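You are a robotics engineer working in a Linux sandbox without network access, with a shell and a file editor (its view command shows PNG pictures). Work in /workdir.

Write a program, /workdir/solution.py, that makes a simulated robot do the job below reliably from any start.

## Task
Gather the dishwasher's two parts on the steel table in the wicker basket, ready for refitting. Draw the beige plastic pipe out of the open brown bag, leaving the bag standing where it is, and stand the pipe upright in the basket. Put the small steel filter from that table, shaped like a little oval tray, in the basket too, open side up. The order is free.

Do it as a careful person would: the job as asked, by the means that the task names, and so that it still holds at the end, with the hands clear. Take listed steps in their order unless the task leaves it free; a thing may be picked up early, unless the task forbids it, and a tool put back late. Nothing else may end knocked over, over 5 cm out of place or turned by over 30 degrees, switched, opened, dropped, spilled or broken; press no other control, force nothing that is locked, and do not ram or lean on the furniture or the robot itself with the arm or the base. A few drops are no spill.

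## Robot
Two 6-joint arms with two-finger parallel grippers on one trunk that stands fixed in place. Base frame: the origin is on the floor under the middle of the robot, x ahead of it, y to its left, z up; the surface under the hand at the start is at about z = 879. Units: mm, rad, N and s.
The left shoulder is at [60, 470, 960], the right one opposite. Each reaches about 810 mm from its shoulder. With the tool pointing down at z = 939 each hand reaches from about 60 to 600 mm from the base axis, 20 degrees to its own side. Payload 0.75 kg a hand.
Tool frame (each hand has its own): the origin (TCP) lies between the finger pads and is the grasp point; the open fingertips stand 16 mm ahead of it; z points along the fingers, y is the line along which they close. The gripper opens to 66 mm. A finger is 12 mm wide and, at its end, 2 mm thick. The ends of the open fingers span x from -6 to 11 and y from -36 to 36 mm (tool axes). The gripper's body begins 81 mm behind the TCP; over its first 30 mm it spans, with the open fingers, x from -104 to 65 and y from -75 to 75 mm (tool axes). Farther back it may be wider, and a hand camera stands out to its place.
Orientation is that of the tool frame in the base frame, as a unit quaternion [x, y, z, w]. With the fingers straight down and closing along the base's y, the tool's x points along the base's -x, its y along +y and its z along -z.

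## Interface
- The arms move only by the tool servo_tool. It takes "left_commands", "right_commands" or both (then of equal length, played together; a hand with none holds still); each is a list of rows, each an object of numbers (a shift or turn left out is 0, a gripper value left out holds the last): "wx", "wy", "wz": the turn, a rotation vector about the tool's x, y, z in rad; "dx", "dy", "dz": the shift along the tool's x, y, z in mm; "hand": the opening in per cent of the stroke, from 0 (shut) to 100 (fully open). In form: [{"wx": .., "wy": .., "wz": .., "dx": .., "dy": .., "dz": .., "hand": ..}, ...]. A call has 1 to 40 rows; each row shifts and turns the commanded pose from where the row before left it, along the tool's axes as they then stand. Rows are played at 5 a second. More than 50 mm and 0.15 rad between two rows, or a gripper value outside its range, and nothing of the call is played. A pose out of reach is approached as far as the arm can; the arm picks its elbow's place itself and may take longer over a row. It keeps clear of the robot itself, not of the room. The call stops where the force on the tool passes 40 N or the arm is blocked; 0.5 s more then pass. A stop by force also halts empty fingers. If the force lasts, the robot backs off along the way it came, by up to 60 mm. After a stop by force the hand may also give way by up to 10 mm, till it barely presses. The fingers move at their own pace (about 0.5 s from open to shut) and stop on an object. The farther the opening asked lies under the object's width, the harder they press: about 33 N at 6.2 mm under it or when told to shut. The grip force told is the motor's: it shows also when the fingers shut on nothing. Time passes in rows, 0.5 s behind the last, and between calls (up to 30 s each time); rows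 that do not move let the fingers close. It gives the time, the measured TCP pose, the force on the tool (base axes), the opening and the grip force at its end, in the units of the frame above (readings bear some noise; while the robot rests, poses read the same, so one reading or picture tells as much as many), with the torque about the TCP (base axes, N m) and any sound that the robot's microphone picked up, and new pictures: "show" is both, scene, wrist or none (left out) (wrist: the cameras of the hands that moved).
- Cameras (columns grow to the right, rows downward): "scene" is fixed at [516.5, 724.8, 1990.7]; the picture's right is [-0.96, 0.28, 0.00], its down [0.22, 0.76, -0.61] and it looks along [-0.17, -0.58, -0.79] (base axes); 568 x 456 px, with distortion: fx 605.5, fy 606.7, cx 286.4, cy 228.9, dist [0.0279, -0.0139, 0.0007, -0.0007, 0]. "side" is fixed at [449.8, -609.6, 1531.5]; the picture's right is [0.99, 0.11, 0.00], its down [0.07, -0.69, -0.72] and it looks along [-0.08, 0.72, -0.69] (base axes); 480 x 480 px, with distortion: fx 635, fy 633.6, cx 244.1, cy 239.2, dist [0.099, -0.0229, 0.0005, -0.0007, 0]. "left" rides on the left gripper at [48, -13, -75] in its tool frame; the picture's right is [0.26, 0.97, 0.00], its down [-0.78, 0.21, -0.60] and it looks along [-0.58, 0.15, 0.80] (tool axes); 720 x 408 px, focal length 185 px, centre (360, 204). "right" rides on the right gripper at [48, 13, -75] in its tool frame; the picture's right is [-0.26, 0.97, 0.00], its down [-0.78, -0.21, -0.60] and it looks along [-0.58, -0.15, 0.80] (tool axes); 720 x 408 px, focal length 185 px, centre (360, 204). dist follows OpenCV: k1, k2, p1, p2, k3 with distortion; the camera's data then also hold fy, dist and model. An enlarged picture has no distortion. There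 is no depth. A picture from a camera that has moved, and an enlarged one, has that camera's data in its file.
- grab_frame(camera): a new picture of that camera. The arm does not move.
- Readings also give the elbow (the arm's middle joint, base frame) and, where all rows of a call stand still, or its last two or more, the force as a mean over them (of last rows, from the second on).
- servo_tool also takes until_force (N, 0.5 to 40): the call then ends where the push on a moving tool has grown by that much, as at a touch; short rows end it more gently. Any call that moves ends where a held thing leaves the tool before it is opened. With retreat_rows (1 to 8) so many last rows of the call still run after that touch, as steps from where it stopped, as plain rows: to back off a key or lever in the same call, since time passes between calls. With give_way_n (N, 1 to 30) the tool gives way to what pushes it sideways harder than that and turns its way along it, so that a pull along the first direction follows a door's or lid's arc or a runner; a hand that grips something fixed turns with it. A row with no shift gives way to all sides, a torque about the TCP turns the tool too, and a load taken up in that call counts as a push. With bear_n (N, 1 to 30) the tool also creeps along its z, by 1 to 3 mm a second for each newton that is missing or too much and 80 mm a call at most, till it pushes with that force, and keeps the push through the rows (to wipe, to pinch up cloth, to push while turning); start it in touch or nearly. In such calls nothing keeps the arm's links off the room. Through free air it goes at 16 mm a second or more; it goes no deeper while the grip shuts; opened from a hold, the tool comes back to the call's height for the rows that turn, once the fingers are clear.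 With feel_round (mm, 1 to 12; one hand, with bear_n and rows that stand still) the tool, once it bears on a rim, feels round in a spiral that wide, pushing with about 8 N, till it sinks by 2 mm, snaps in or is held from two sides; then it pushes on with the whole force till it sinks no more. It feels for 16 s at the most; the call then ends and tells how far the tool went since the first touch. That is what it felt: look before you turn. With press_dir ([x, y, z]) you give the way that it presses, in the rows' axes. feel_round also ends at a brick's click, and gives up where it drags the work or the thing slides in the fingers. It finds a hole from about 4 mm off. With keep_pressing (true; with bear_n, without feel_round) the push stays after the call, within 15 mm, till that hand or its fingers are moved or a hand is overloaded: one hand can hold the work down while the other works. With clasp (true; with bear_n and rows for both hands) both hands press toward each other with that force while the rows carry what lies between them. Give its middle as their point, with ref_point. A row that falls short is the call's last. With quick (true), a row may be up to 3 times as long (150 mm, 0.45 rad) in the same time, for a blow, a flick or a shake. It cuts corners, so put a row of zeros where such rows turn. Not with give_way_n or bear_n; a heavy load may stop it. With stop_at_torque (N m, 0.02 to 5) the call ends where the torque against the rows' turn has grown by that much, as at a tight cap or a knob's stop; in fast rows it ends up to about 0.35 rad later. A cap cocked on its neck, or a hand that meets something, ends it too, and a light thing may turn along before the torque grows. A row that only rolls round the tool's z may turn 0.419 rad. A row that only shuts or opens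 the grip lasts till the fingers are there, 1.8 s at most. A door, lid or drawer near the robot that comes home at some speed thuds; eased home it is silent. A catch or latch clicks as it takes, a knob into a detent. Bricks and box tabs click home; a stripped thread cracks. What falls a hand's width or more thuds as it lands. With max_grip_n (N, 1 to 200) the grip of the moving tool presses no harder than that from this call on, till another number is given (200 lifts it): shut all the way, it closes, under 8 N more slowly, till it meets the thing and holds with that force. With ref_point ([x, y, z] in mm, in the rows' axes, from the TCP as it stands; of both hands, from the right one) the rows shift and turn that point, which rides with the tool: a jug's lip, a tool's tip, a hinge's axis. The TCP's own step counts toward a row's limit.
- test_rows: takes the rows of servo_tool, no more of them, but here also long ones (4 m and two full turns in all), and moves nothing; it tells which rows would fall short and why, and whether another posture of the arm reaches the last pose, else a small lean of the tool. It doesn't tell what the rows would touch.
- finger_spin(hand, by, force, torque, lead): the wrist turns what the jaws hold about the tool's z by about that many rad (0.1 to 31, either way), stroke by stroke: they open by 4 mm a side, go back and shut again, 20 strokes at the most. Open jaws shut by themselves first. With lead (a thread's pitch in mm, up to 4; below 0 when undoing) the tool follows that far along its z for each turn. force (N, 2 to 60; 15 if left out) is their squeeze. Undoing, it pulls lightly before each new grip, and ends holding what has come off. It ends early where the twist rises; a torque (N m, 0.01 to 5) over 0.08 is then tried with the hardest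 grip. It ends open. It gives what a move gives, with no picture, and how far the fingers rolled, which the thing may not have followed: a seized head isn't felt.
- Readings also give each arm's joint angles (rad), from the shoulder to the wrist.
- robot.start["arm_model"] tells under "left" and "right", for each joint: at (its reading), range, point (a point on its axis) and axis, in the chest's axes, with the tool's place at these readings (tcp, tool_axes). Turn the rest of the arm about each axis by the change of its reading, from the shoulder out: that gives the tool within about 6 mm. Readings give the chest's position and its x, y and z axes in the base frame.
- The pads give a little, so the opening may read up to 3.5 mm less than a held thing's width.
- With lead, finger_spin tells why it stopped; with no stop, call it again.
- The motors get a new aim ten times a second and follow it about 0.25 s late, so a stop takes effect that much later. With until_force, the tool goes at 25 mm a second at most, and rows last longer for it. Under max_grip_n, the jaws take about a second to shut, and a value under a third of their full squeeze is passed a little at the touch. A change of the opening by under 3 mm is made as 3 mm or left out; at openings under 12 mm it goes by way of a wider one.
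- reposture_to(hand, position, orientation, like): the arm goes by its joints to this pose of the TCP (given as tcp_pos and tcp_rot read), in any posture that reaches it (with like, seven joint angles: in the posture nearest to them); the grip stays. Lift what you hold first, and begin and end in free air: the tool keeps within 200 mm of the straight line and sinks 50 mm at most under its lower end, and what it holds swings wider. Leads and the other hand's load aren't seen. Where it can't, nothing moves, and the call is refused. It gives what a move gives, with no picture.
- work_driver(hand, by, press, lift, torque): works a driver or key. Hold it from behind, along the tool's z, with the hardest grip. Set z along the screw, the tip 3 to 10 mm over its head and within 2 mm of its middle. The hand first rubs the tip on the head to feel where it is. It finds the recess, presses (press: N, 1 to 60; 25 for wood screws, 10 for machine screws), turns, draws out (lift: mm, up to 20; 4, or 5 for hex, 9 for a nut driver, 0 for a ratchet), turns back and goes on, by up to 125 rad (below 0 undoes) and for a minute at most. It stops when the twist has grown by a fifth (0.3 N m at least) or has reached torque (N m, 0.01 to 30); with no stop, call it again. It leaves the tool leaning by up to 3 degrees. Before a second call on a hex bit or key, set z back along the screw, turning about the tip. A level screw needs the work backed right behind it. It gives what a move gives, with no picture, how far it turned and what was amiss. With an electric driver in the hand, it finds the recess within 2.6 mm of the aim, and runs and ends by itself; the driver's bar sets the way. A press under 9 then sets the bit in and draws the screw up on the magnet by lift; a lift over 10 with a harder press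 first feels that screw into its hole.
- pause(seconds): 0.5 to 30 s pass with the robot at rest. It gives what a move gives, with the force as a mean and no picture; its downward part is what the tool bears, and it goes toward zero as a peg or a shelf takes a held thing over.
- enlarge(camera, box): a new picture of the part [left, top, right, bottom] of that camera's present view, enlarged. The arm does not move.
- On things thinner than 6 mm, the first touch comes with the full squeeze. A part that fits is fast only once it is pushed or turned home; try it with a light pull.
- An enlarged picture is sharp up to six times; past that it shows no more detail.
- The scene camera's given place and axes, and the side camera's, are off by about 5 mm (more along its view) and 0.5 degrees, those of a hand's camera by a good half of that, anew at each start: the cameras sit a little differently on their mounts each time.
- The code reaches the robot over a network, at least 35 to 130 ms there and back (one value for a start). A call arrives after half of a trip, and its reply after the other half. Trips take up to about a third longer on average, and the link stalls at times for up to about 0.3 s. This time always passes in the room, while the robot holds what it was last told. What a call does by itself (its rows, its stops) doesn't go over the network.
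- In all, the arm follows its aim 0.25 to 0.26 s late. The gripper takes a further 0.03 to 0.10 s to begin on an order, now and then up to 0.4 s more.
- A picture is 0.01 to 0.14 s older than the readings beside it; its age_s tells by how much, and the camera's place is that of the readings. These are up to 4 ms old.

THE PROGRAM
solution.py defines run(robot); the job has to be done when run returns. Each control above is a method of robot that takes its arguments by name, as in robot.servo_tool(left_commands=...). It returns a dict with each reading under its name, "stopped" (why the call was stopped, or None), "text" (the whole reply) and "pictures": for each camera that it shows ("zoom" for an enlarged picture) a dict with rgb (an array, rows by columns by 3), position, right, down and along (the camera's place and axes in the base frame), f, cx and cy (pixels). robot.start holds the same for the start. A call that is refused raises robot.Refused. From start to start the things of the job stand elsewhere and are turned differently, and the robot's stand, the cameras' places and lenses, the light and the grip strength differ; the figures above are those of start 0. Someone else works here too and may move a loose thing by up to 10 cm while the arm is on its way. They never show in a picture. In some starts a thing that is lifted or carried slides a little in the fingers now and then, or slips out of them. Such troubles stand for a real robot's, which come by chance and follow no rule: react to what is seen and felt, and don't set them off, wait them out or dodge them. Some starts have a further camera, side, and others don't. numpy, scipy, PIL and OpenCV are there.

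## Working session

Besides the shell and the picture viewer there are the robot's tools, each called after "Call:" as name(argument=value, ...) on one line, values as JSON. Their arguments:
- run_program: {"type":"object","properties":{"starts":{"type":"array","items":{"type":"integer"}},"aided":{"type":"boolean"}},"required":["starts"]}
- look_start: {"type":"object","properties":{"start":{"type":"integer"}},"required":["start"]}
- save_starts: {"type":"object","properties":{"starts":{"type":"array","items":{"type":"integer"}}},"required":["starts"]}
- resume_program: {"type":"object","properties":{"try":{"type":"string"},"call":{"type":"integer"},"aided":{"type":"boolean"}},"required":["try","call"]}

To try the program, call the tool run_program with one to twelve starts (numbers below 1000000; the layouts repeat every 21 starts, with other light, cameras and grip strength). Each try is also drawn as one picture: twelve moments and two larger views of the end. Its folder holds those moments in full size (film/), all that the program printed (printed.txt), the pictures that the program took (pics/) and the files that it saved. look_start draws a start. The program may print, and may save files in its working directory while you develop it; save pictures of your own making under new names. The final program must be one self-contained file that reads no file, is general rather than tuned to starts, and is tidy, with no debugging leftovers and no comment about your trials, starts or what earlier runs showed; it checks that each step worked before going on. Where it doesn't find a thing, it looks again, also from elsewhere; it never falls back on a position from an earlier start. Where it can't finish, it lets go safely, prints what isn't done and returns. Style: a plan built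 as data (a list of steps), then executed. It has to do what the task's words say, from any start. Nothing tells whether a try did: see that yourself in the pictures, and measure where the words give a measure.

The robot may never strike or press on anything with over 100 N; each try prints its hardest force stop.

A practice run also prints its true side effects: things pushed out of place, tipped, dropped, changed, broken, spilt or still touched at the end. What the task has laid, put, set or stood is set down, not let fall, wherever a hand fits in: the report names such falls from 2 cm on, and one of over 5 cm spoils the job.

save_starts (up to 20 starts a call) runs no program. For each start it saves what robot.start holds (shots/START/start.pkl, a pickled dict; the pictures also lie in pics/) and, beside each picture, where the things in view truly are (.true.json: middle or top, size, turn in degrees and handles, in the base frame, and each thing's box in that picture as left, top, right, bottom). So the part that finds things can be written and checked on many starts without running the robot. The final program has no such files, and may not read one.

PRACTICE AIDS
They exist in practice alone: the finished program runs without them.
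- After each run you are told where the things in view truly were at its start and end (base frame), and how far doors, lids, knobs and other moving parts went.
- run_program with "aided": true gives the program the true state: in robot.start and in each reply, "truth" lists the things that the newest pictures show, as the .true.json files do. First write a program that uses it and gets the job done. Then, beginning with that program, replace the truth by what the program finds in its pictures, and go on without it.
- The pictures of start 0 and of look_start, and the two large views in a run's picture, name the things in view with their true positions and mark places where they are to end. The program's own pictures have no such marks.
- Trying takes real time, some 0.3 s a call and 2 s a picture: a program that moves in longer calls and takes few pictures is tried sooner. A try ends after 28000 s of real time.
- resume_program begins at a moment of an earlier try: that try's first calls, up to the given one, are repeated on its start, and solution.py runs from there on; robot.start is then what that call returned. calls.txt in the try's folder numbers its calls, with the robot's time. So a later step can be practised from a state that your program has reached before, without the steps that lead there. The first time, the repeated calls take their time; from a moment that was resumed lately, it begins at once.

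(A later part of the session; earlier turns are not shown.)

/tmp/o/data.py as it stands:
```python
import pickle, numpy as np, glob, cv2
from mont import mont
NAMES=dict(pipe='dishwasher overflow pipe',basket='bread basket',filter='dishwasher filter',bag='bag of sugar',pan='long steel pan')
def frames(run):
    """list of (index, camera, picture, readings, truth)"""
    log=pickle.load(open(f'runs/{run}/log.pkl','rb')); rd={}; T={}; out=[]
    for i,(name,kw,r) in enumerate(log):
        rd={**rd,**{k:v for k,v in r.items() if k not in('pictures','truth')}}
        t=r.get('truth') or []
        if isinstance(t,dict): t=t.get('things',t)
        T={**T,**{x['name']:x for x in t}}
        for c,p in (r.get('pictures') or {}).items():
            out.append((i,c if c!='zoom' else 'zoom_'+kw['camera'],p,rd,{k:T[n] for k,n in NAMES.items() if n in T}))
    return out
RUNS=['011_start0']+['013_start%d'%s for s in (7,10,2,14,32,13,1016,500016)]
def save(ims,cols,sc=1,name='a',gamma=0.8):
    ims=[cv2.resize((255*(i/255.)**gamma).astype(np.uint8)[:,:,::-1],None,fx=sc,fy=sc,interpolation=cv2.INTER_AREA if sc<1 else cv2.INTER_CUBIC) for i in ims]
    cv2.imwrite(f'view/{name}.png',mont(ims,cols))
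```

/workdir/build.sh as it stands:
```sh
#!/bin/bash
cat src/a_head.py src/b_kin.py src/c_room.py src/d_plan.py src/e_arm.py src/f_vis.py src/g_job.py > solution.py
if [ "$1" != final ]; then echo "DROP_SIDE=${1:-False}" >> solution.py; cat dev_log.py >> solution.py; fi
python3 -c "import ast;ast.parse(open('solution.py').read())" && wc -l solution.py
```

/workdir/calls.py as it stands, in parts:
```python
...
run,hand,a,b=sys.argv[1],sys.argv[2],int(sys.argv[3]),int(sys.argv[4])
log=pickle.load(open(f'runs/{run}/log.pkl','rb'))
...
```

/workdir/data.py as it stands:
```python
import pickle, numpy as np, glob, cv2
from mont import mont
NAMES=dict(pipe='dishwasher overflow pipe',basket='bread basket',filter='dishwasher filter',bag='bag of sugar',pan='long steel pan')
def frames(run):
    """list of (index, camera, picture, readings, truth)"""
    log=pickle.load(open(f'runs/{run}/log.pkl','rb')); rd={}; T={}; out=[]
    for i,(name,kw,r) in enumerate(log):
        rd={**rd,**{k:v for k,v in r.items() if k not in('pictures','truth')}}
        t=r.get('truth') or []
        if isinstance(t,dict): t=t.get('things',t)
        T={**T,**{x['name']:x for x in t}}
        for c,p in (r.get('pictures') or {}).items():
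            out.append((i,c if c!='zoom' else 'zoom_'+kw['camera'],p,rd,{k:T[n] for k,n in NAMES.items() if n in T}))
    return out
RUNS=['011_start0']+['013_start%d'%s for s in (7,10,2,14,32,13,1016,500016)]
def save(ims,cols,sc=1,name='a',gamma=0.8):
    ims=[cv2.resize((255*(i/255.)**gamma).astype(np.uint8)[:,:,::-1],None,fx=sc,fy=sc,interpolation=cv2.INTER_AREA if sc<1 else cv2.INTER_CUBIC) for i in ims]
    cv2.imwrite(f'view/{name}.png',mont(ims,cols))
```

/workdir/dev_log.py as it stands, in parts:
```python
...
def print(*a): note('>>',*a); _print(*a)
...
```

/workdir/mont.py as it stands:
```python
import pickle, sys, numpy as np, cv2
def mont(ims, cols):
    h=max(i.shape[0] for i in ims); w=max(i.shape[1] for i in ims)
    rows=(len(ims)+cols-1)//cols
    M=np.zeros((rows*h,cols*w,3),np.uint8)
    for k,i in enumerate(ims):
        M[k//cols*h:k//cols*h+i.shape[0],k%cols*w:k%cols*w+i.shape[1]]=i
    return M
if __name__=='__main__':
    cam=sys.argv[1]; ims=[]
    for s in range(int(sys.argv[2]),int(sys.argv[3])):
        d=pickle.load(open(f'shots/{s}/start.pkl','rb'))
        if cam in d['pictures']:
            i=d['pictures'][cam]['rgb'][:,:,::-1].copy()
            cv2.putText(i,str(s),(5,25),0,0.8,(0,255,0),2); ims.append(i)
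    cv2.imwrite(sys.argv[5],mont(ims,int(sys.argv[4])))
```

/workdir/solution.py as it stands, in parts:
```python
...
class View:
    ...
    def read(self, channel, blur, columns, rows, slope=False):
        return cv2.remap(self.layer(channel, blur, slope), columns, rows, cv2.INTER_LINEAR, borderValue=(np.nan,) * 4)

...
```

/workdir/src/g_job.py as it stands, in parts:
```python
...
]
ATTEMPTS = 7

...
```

```bash
cd /workdir && cat calls.py && grep -v "^     " runs/024_start3021/notes.txt | cut -c1-330 | sed -n '18,110p'
```

```text
import pickle,sys,numpy as np
np.set_printoptions(precision=1,suppress=True,linewidth=200)
from data import NAMES
run,hand,a,b=sys.argv[1],sys.argv[2],int(sys.argv[3]),int(sys.argv[4])
log=pickle.load(open(f'runs/{run}/log.pkl','rb'))
for i,(n,kw,r) in enumerate(log):
    if a<=i<=b:
        t=r.get('truth') or []
        if isinstance(t,dict): t=t.get('things',t)
        T={x['name']:x for x in t}
        rows=len((kw or {}).get(hand+'_commands',[]))
        print(i,n,rows,'t',r.get('time'),r.get(hand+'_tcp_pos'),'F',r.get(hand+'_wrist_force'),'w',r.get(hand+'_width'),r.get(hand+'_grasp_force'),r.get('stopped'),*[(k,T[v]['centre'],T[v]['yaw'],T[v]['tilt'],T[v]['foot_top_z']) for k,v in NAMES.items() if v in T and k in sys.argv[5:]])
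   truth ('pipe', [441.0, -100.0, 968.0], 180.0, 0, 882.0) ('basket', [476.0, 64.0, 911.0], -176.0, 0, 879.0) ('filter', [434.0, 70.0, 978.0], -84.0, 15, 948.0) ('bag', [441.0, -100.0, 948.0], 180.0, 0, 879.0)
== set the filter down #25 t45.1
   truth ('pipe', [441.0, -100.0, 968.0], 180.0, 0, 882.0) ('basket', [476.0, 64.0, 911.0], -176.0, 0, 879.0) ('filter', [438.0, 70.0, 899.0], -86.0, 0, 883.0) ('bag', [441.0, -100.0, 948.0], 180.0, 0, 879.0)
== withdraw #33 t62.6
   end left [ 293.  720. 1091.] w 19.8 shift [ 1. 12. -2.] skew [ 2.9 -0.4 -3.7] load None
   truth ('pipe', [441.0, -100.0, 968.0], 180.0, 0, 882.0) ('basket', [476.0, 64.0, 911.0], -176.0, 0, 879.0) ('filter', [438.0, 70.0, 899.0], -86.0, 0, 883.0) ('bag', [441.0, -100.0, 948.0], 180.0, 0, 879.0)
== look #36 t69.9
   truth ('pipe', [441.0, -100.0, 968.0], 180.0, 0, 882.0) ('basket', [476.0, 64.0, 911.0], -176.0, 0, 879.0) ('filter', [438.0, 70.0, 899.0], -86.0, 0, 883.0) ('bag', [441.0, -100.0, 948.0], 180.0, 0, 879.0)
== look #37 t69.9
   truth ('pipe', [441.0, -100.0, 968.0], 180.0, 0, 882.0) ('basket', [476.0, 64.0, 911.0], -176.0, 0, 879.0) ('filter', [438.0, 70.0, 899.0], -86.0, 0, 883.0) ('bag', [441.0, -100.0, 948.0], 180.0, 0, 879.0)
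== face the pipe #38 t69.9
   end right [ 340. -103. 1153.] w 66.0 shift [ 0.  0. 14.] skew [-4.5 -3.   0.8] load None
   truth ('pipe', [441.0, -100.0, 968.0], 180.0, 0, 882.0) ('basket', [476.0, 64.0, 911.0], -176.0, 0, 879.0) ('filter', [438.0, 70.0, 899.0], -86.0, 0, 883.0) ('bag', [441.0, -100.0, 948.0], 180.0, 0, 879.0)
== look into the basket #43 t81.7
   end right [ 343.  -94. 1147.] w 66.0 shift [-0.  2. 16.] skew [-4.4 -3.   0.8] load None
   truth ('pipe', [441.0, -100.0, 968.0], 180.0, 0, 882.0) ('basket', [476.0, 64.0, 911.0], -176.0, 0, 879.0) ('filter', [438.0, 70.0, 899.0], -86.0, 0, 883.0) ('bag', [441.0, -100.0, 948.0], 180.0, 0, 879.0)
== reach for the pipe #47 t86.1
   end right [ 439.  -96. 1039.] w 66.0 shift [-0.  2. 15.] skew [-5.1 -2.8  1.5] load None
   truth ('pipe', [441.0, -100.0, 968.0], 180.0, 0, 882.0) ('basket', [476.0, 64.0, 911.0], -176.0, 0, 879.0) ('filter', [438.0, 70.0, 899.0], -86.0, 0, 883.0) ('bag', [441.0, -100.0, 948.0], 180.0, 0, 879.0)
== draw the pipe out of the bag #53 t95.6
   STOP 54 servo_tool stopped in row 8 (right hand): the held thing left the tool; the commanded pose is now the measured 
>> draw the pipe out of the bag: the load slipped out of the right hand
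   end right [ 438.  -98. 1104.] w 0.0 shift [-0.  2. 15.] skew [-5.1 -2.8  1.5] load None
   truth ('pipe', [440.0, -98.0, 968.0], 176.0, 0, 882.0) ('basket', [476.0, 64.0, 911.0], -176.0, 0, 879.0) ('filter', [438.0, 70.0, 899.0], -86.0, 0, 883.0) ('bag', [441.0, -100.0, 948.0], 180.0, 0, 879.0)
== withdraw #55 t101.8
   end right [ 373. -562. 1105.] w 65.7 shift [-0.  2. 15.] skew [-5.1 -2.8  1.5] load None
   truth ('pipe', [440.0, -98.0, 968.0], 176.0, 0, 882.0) ('basket', [476.0, 64.0, 911.0], -176.0, 0, 879.0) ('filter', [438.0, 70.0, 899.0], -86.0, 0, 883.0) ('bag', [441.0, -100.0, 948.0], 180.0, 0, 879.0)
== look #60 t113.5
   truth ('pipe', [440.0, -98.0, 968.0], 176.0, 0, 882.0) ('basket', [476.0, 64.0, 911.0], -176.0, 0, 879.0) ('filter', [438.0, 70.0, 899.0], -86.0, 0, 883.0) ('bag', [441.0, -100.0, 948.0], 180.0, 0, 879.0)
== face the pipe #61 t113.5
   end right [ 340. -103. 1143.] w 65.7 shift [-0.  2. 18.] skew [-4.5 -2.8  1. ] load None
   truth ('pipe', [440.0, -98.0, 968.0], 176.0, 0, 882.0) ('basket', [476.0, 64.0, 911.0], -176.0, 0, 879.0) ('filter', [438.0, 70.0, 899.0], -86.0, 0, 883.0) ('bag', [441.0, -100.0, 948.0], 180.0, 0, 879.0)
== look into the basket #66 t124.7
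   end right [ 341.  -95. 1132.] w 65.7 shift [-1.  2. 16.] skew [-4.5 -2.9  1.1] load None
   truth ('pipe', [440.0, -98.0, 968.0], 176.0, 0, 882.0) ('basket', [476.0, 64.0, 911.0], -176.0, 0, 879.0) ('filter', [438.0, 70.0, 899.0], -86.0, 0, 883.0) ('bag', [441.0, -100.0, 948.0], 180.0, 0, 879.0)
== reach for the pipe #70 t129.1
   end right [ 436.  -94. 1039.] w 65.7 shift [-1.  2. 15.] skew [-5.  -3.   1.8] load None
   truth ('pipe', [440.0, -98.0, 968.0], 176.0, 0, 882.0) ('basket', [476.0, 64.0, 911.0], -176.0, 0, 879.0) ('filter', [438.0, 70.0, 899.0], -86.0, 0, 883.0) ('bag', [441.0, -100.0, 948.0], 180.0, 0, 879.0)
== draw the pipe out of the bag #76 t138.2
   STOP 77 servo_tool stopped in row 8 (right hand): the held thing left the tool; the commanded pose is now the measured 
>> draw the pipe out of the bag: the load slipped out of the right hand
   end right [ 436.  -95. 1102.] w 0.0 shift [-1.  2. 15.] skew [-5.  -3.   1.8] load None
   truth ('pipe', [450.0, -91.0, 968.0], 180.0, 0, 882.0) ('basket', [476.0, 64.0, 911.0], -176.0, 0, 879.0) ('filter', [438.0, 70.0, 899.0], -86.0, 0, 883.0) ('bag', [441.0, -100.0, 948.0], -180.0, 0, 879.0)
== withdraw #78 t144.2
   end right [ 373. -563. 1108.] w 65.7 shift [-1.  2. 15.] skew [-5.  -3.   1.8] load None
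   truth ('pipe', [450.0, -91.0, 968.0], 180.0, 0, 882.0) ('basket', [476.0, 64.0, 911.0], -176.0, 0, 879.0) ('filter', [438.0, 70.0, 899.0], -86.0, 0, 883.0) ('bag', [441.0, -100.0, 948.0], -180.0, 0, 879.0)
== look #83 t156.0
   truth ('pipe', [450.0, -91.0, 968.0], 180.0, 0, 882.0) ('basket', [476.0, 64.0, 911.0], -176.0, 0, 879.0) ('filter', [438.0, 70.0, 899.0], -86.0, 0, 883.0) ('bag', [441.0, -100.0, 948.0], -180.0, 0, 879.0)
== face the pipe #84 t156.0
   end right [ 340. -103. 1142.] w 65.7 shift [-1.  2. 17.] skew [-4.5 -2.8  1. ] load None
   truth ('pipe', [450.0, -91.0, 968.0], 180.0, 0, 882.0) ('basket', [476.0, 64.0, 911.0], -176.0, 0, 879.0) ('filter', [438.0, 70.0, 899.0], -86.0, 0, 883.0) ('bag', [441.0, -100.0, 948.0], -180.0, 0, 879.0)
== look into the basket #89 t167.2
   end right [ 344.  -96. 1134.] w 65.7 shift [-1.  2. 17.] skew [-4.6 -2.8  1.1] load None
   truth ('pipe', [450.0, -91.0, 968.0], 180.0, 0, 882.0) ('basket', [476.0, 64.0, 911.0], -176.0, 0, 879.0) ('filter', [438.0, 70.0, 899.0], -86.0, 0, 883.0) ('bag', [441.0, -100.0, 948.0], -180.0, 0, 879.0)
== reach for the pipe #93 t171.5
   end right [ 447.  -88. 1039.] w 65.7 shift [-1.  2. 15.] skew [-5.1 -2.9  1.7] load None
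   truth ('pipe', [450.0, -91.0, 968.0], 180.0, 0, 882.0) ('basket', [476.0, 64.0, 911.0], -176.0, 0, 879.0) ('filter', [438.0, 70.0, 899.0], -86.0, 0, 883.0) ('bag', [441.0, -100.0, 948.0], -180.0, 0, 879.0)
== draw the pipe out of the bag #99 t180.4
   STOP 100 servo_tool stopped in row 7 (right hand): the held thing left the tool; the commanded pose is now the measured 
>> draw the pipe out of the bag: the load slipped out of the right hand
   end right [ 446.  -89. 1091.] w 0.0 shift [-1.  2. 15.] skew [-5.1 -2.9  1.7] load None
   truth ('pipe', [449.0, -90.0, 968.0], 177.0, 0, 882.0) ('basket', [476.0, 64.0, 911.0], -176.0, 0, 879.0) ('filter', [438.0, 70.0, 899.0], -86.0, 0, 883.0) ('bag', [441.0, -100.0, 948.0], -180.0, 0, 879.0)
== withdraw #101 t186.0
   end right [ 374. -564. 1108.] w 65.7 shift [-1.  2. 15.] skew [-5.1 -2.9  1.7] load None
   truth ('pipe', [449.0, -90.0, 968.0], 177.0, 0, 882.0) ('basket', [476.0, 64.0, 911.0], -176.0, 0, 879.0) ('filter', [438.0, 70.0, 899.0], -86.0, 0, 883.0) ('bag', [441.0, -100.0, 948.0], -180.0, 0, 879.0)
== look #106 t197.7
   truth ('pipe', [449.0, -90.0, 968.0], 177.0, 0, 882.0) ('basket', [476.0, 64.0, 911.0], -176.0, 0, 879.0) ('filter', [438.0, 70.0, 899.0], -86.0, 0, 883.0) ('bag', [441.0, -100.0, 948.0], -180.0, 0, 879.0)
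== face the pipe #107 t197.7
   end right [ 340. -104. 1143.] w 65.7 shift [-1.  2. 17.] skew [-4.5 -2.7  0.9] load None
   truth ('pipe', [449.0, -90.0, 968.0], 177.0, 0, 882.0) ('basket', [476.0, 64.0, 911.0], -176.0, 0, 879.0) ('filter', [438.0, 70.0, 899.0], -86.0, 0, 883.0) ('bag', [441.0, -100.0, 948.0], -180.0, 0, 879.0)
== look into the basket #112 t208.1
   end right [ 343.  -96. 1135.] w 65.7 shift [-0.  2. 18.] skew [-4.5 -2.6  1. ] load None
   truth ('pipe', [449.0, -90.0, 968.0], 177.0, 0, 882.0) ('basket', [476.0, 64.0, 911.0], -176.0, 0, 879.0) ('filter', [438.0, 70.0, 899.0], -86.0, 0, 883.0) ('bag', [441.0, -100.0, 948.0], -180.0, 0, 879.0)
== reach for the pipe #116 t212.7
   end right [ 447.  -86. 1038.] w 65.7 shift [-0.  2. 15.] skew [-5.1 -2.9  1.7] load None
   truth ('pipe', [449.0, -90.0, 968.0], 177.0, 0, 882.0) ('basket', [476.0, 64.0, 911.0], -176.0, 0, 879.0) ('filter', [438.0, 70.0, 899.0], -86.0, 0, 883.0) ('bag', [441.0, -100.0, 948.0], -180.0, 0, 879.0)
== draw the pipe out of the bag #122 t221.7
   STOP 123 servo_tool stopped in row 9 (right hand): the held thing left the tool; the commanded pose is now the measured 
>> draw the pipe out of the bag: the load slipped out of the right hand
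   end right [ 446.  -89. 1114.] w 0.0 shift [-0.  2. 15.] skew [-5.1 -2.9  1.7] load None
   truth ('pipe', [447.0, -91.0, 968.0], 179.0, 0, 882.0) ('basket', [476.0, 64.0, 911.0], -176.0, 0, 879.0) ('filter', [438.0, 70.0, 899.0], -86.0, 0, 883.0) ('bag', [441.0, -100.0, 948.0], -180.0, 0, 879.0)
== withdraw #124 t228.1
   end right [ 374. -563. 1107.] w 66.0 shift [-0.  2. 15.] skew [-5.1 -2.9  1.7] load None
   truth ('pipe', [447.0, -91.0, 968.0], 179.0, 0, 882.0) ('basket', [476.0, 64.0, 911.0], -176.0, 0, 879.0) ('filter', [438.0, 70.0, 899.0], -86.0, 0, 883.0) ('bag', [441.0, -100.0, 948.0], -180.0, 0, 879.0)
== look #129 t239.7
   truth ('pipe', [447.0, -91.0, 968.0], 179.0, 0, 882.0) ('basket', [476.0, 64.0, 911.0], -176.0, 0, 879.0) ('filter', [438.0, 70.0, 899.0], -86.0, 0, 883.0) ('bag', [441.0, -100.0, 948.0], -180.0, 0, 879.0)
== face the pipe #130 t239.7
   end right [ 340. -103. 1142.] w 66.0 shift [-0.  2. 17.] skew [-4.5 -2.9  0.9] load None
   truth ('pipe', [447.0, -91.0, 968.0], 179.0, 0, 882.0) ('basket', [476.0, 64.0, 911.0], -176.0, 0, 879.0) ('filter', [438.0, 70.0, 899.0], -86.0, 0, 883.0) ('bag', [441.0, -100.0, 948.0], -180.0, 0, 879.0)
== look into the basket #135 t251.2
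   end right [ 342.  -95. 1133.] w 66.0 shift [-1.  2. 16.] skew [-4.5 -2.8  1.1] load None
   truth ('pipe', [447.0, -91.0, 968.0], 179.0, 0, 882.0) ('basket', [476.0, 64.0, 911.0], -176.0, 0, 879.0) ('filter', [438.0, 70.0, 899.0], -86.0, 0, 883.0) ('bag', [441.0, -100.0, 948.0], -180.0, 0, 879.0)
== reach for the pipe #139 t255.5
```

View /workdir/runs/024_start3021/film.png

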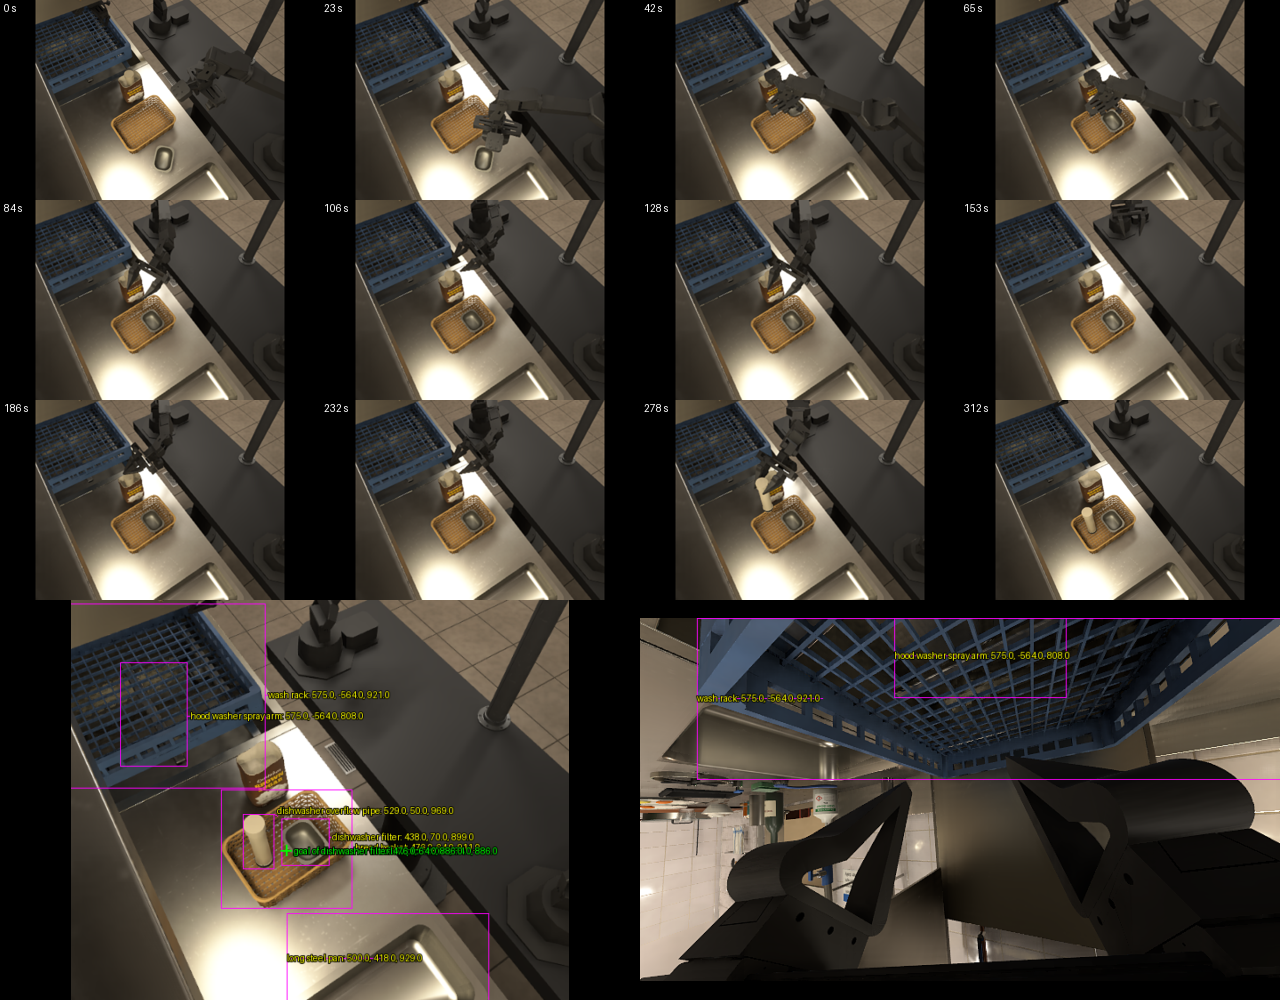

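```bash
cd /workdir && python3 calls.py 024_start3021 right 52 55 pipe | cut -c1-330; python3 calls.py 024_start3021 right 75 77 pipe| cut -c1-330;  python3 calls.py 024_start3021 right 143 148 pipe| cut -c1-330
cat > slips.py <<'E'
import pickle,sys,glob,numpy as np,re
from data import NAMES
for d in sorted(sum([glob.glob(f'runs/{p}*') for p in sys.argv[1:]],[])):
    try: log=pickle.load(open(d+'/log.pkl','rb'))
    except Exception: continue
    out=[]
    for i,(n,kw,r) in enumerate(log):
        for hand in('left','right'):
            if kw and 'max_grip_n' in kw and hand+'_commands' in kw:
                w,f,z=r[hand+'_width'],r[hand+'_grasp_force'],r[hand+'_tcp_pos'][2]
                res='held'
                for n2,kw2,r2 in log[i+1:]:
                    if kw2 and hand+'_commands' in kw2 and 'hand' in kw2[hand+'_commands'][0]: break
                    if 'left the tool' in (r2.get('stopped') or '') or r2.get(hand+'_width',9)<.6:
                        res='SLIP dz %.0f'%(r2[hand+'_tcp_pos'][2]-z); break
                out.append('%s w%.1f f%.0f %s'%(hand[0],w,f,res))
    if any('SLIP' in o for o in out) or '024' in d: print(d[5:],' | '.join(out))
E
python3 slips.py 01 02
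```

```text
52 grab_frame 0 t None None F None w None None None ('pipe', [441.0, -100.0, 968.0], 180.0, 0, [882.0, 1054.0])
53 servo_tool 4 t 98.6 [438.8, -98.6, 1023.3] F [2.2, 5.2, 0.5] w 35.6 13.2 None ('pipe', [441.0, -97.0, 969.0], -180.0, 2, [882.0, 1055.0])
54 servo_tool 21 t 101.8 [437.4, -100.5, 1088.7] F [-0.9, 0.0, 0.1] w 0.0 1.1 stopped in row 8 (right hand): the held thing left the tool; the commanded pose is now the measured one ('pipe', [440.0, -98.0, 968.0], 176.0, 0, [882.0, 1054.0])
55 servo_tool 4 t 103.7 [437.7, -100.5, 1089.5] F [-0.2, -0.9, -0.7] w 65.7 0.1 None ('pipe', [440.0, -98.0, 968.0], 176.0, 0, [882.0, 1054.0])
75 grab_frame 0 t None None F None w None None None ('pipe', [440.0, -98.0, 968.0], 176.0, 0, [882.0, 1054.0])
76 servo_tool 4 t 141.1 [437.7, -96.7, 1024.1] F [0.9, 3.5, -0.8] w 35.6 14.0 None ('pipe', [440.0, -95.0, 969.0], 176.0, 2, [882.0, 1055.0])
77 servo_tool 21 t 144.2 [436.9, -98.5, 1085.9] F [-1.1, 1.7, 0.2] w 0.0 4.2 stopped in row 8 (right hand): the held thing left the tool; the commanded pose is now the measured one ('pipe', [450.0, -91.0, 968.0], 180.0, 0, [882.0, 1054.0])
143 servo_tool 7 t 265.6 [443.8, -90.4, 1022.0] F [-1.1, -3.3, -4.4] w 66.0 0.0 None ('pipe', [447.0, -91.0, 968.0], 179.0, 0, [882.0, 1054.0])
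144 grab_frame 0 t None None F None w None None None ('pipe', [447.0, -91.0, 968.0], 179.0, 0, [882.0, 1054.0])
145 servo_tool 4 t 269.2 [444.4, -91.2, 1022.8] F [2.5, 4.8, -0.2] w 35.6 13.9 None ('pipe', [447.0, -89.0, 969.0], 180.0, 2, [882.0, 1055.0])
146 servo_tool 21 t 274.1 [442.4, -90.5, 1182.3] F [1.5, 2.2, -0.3] w 35.6 14.2 None ('pipe', [443.0, -94.0, 1125.0], 178.0, 2, [1038.0, 1212.0])
147 grab_frame 0 t None None F None w None None None ('pipe', [443.0, -94.0, 1125.0], 178.0, 2, [1038.0, 1212.0])
148 servo_tool 11 t 278.4 [513.9, 28.6, 1178.4] F [14.9, 22.9, 10.8] w 35.3 13.4 None ('pipe', [513.0, 25.0, 1114.0], -162.0, 1, [1028.0, 1200.0])
013_start7 l w5.8 f20 held | r w37.1 f13 SLIP dz 45
016_start12 l w3.1 f20 held | r w35.9 f12 SLIP dz 63 | r w36.1 f12 SLIP dz 49 | r w35.9 f13 held
016_start15 l w3.4 f18 held | r w38.2 f14 SLIP dz 50 | r w37.9 f13 held
016_start19 l w3.3 f18 held | r w36.5 f14 SLIP dz 50 | r w36.3 f14 held
020_start2101 l w3.2 f21 SLIP dz 72 | l w3.2 f21 held | r w36.2 f15 held
020_start2110 l w2.9 f25 held | r w48.6 f14 held | r w36.7 f15 SLIP dz 62 | r w37.4 f15 held
022_start2110 l w2.9 f25 held | r w36.7 f16 SLIP dz 72 | r w36.4 f15 held
023_start3002 l w3.4 f25 held | r w38.2 f14 SLIP dz 58 | r w37.7 f13 held
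023_start3007 l w3.1 f20 held | r w36.9 f13 SLIP dz 54 | r w37.7 f12 held
024_start3012 l w2.7 f23 held | r w39.0 f14 held
024_start3013 l w3.6 f26 held | r w35.9 f13 SLIP dz 68 | r w35.9 f15 held
024_start3014 l w3.1 f25 held | r w38.0 f14 held
024_start3015 l w3.2 f21 SLIP dz 112 | l w3.2 f25 SLIP dz 76 | l w3.5 f25 held | r w38.4 f14 held
024_start3016 l w3.1 f19 held | r w38.2 f13 held
024_start3017 l w3.7 f21 held | r w38.8 f13 held
024_start3018 l w3.3 f20 held | r w37.0 f13 held
024_start3019 l w3.2 f22 held | r w37.5 f13 held
024_start3020 l w3.2 f20 SLIP dz 76 | l w3.2 f20 held | r w36.7 f13 held
024_start3021 l w3.4 f17 held | r w35.6 f13 SLIP dz 65 | r w35.6 f14 SLIP dz 62 | r w35.6 f15 SLIP dz 53 | r w35.3 f14 SLIP dz 78 | r w35.6 f14 held
```

```bash
cd /workdir && sed -i 's/^ATTEMPTS = 7/ATTEMPTS = 10/' src/g_job.py && ./build.sh final && awk 'length>120{print FILENAME": "FNR": "length}' solution.py; python3 -m pyflakes solution.py 2>&1 | head; grep -n -i -E "truth|pickle|open\(|trial|debug|start [0-9]|print\(" solution.py; python3 - <<'E'
import ast,re,collections
src=open('/workdir/solution.py').read(); t=ast.parse(src)
names=[]
for n in ast.walk(t):
    if isinstance(n,(ast.FunctionDef,ast.ClassDef)): names.append(n.name)
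for n in t.body:
    if isinstance(n,ast.Assign):
        names+= [x.id for tg in n.targets for x in ast.walk(tg) if isinstance(x,ast.Name)]
    if isinstance(n,(ast.Import,ast.ImportFrom)): names+=[(a.asname or a.name) for a in n.names]
print('used once:',[n for n in set(names) if len(re.findall(r'\b'+n+r'\b',src))<2])
E
md5sum solution.py
```

```text
1368 solution.py
python3.13: No module named pyflakes
677:    trials = Rotation.from_rotvec(np.radians(np.indices([2 * degrees + 1] * 3).reshape(3, -1).T - degrees)).as_matrix()
678:    skew = trials[(np.exp(-(np.abs(trials @ normals.T).min(1) / 0.014) ** 2) @ weights).argmax()]
1341:        print(f"{name}: {setback}")
1367:        print(("Done: " if done else "NOT DONE: ") + goal.name)
used once: ['__matmul__']
7ce28c90c04d209f2ad86a46624eb1ea  solution.py
```

```bash
cd /workdir && sed -i 's/    trials = Rotation/    turns = Rotation/; s/skew = trials\[(np.exp(-(np.abs(trials @/skew = turns[(np.exp(-(np.abs(turns @/' src/f_vis.py && ./build.sh final && grep -n "turns\b" solution.py; grep -c trials solution.py; md5sum solution.py; cp solution.py old/final_v1.py
```

```text
1368 solution.py
50:    """Rotation matrices for successive turns about the named moving axes."""
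677:    turns = Rotation.from_rotvec(np.radians(np.indices([2 * degrees + 1] * 3).reshape(3, -1).T - degrees)).as_matrix()
678:    skew = turns[(np.exp(-(np.abs(turns @ normals.T).min(1) / 0.014) ** 2) @ weights).argmax()]
0
d50ab98747b45f069b32f52f9c63f492  solution.py
```

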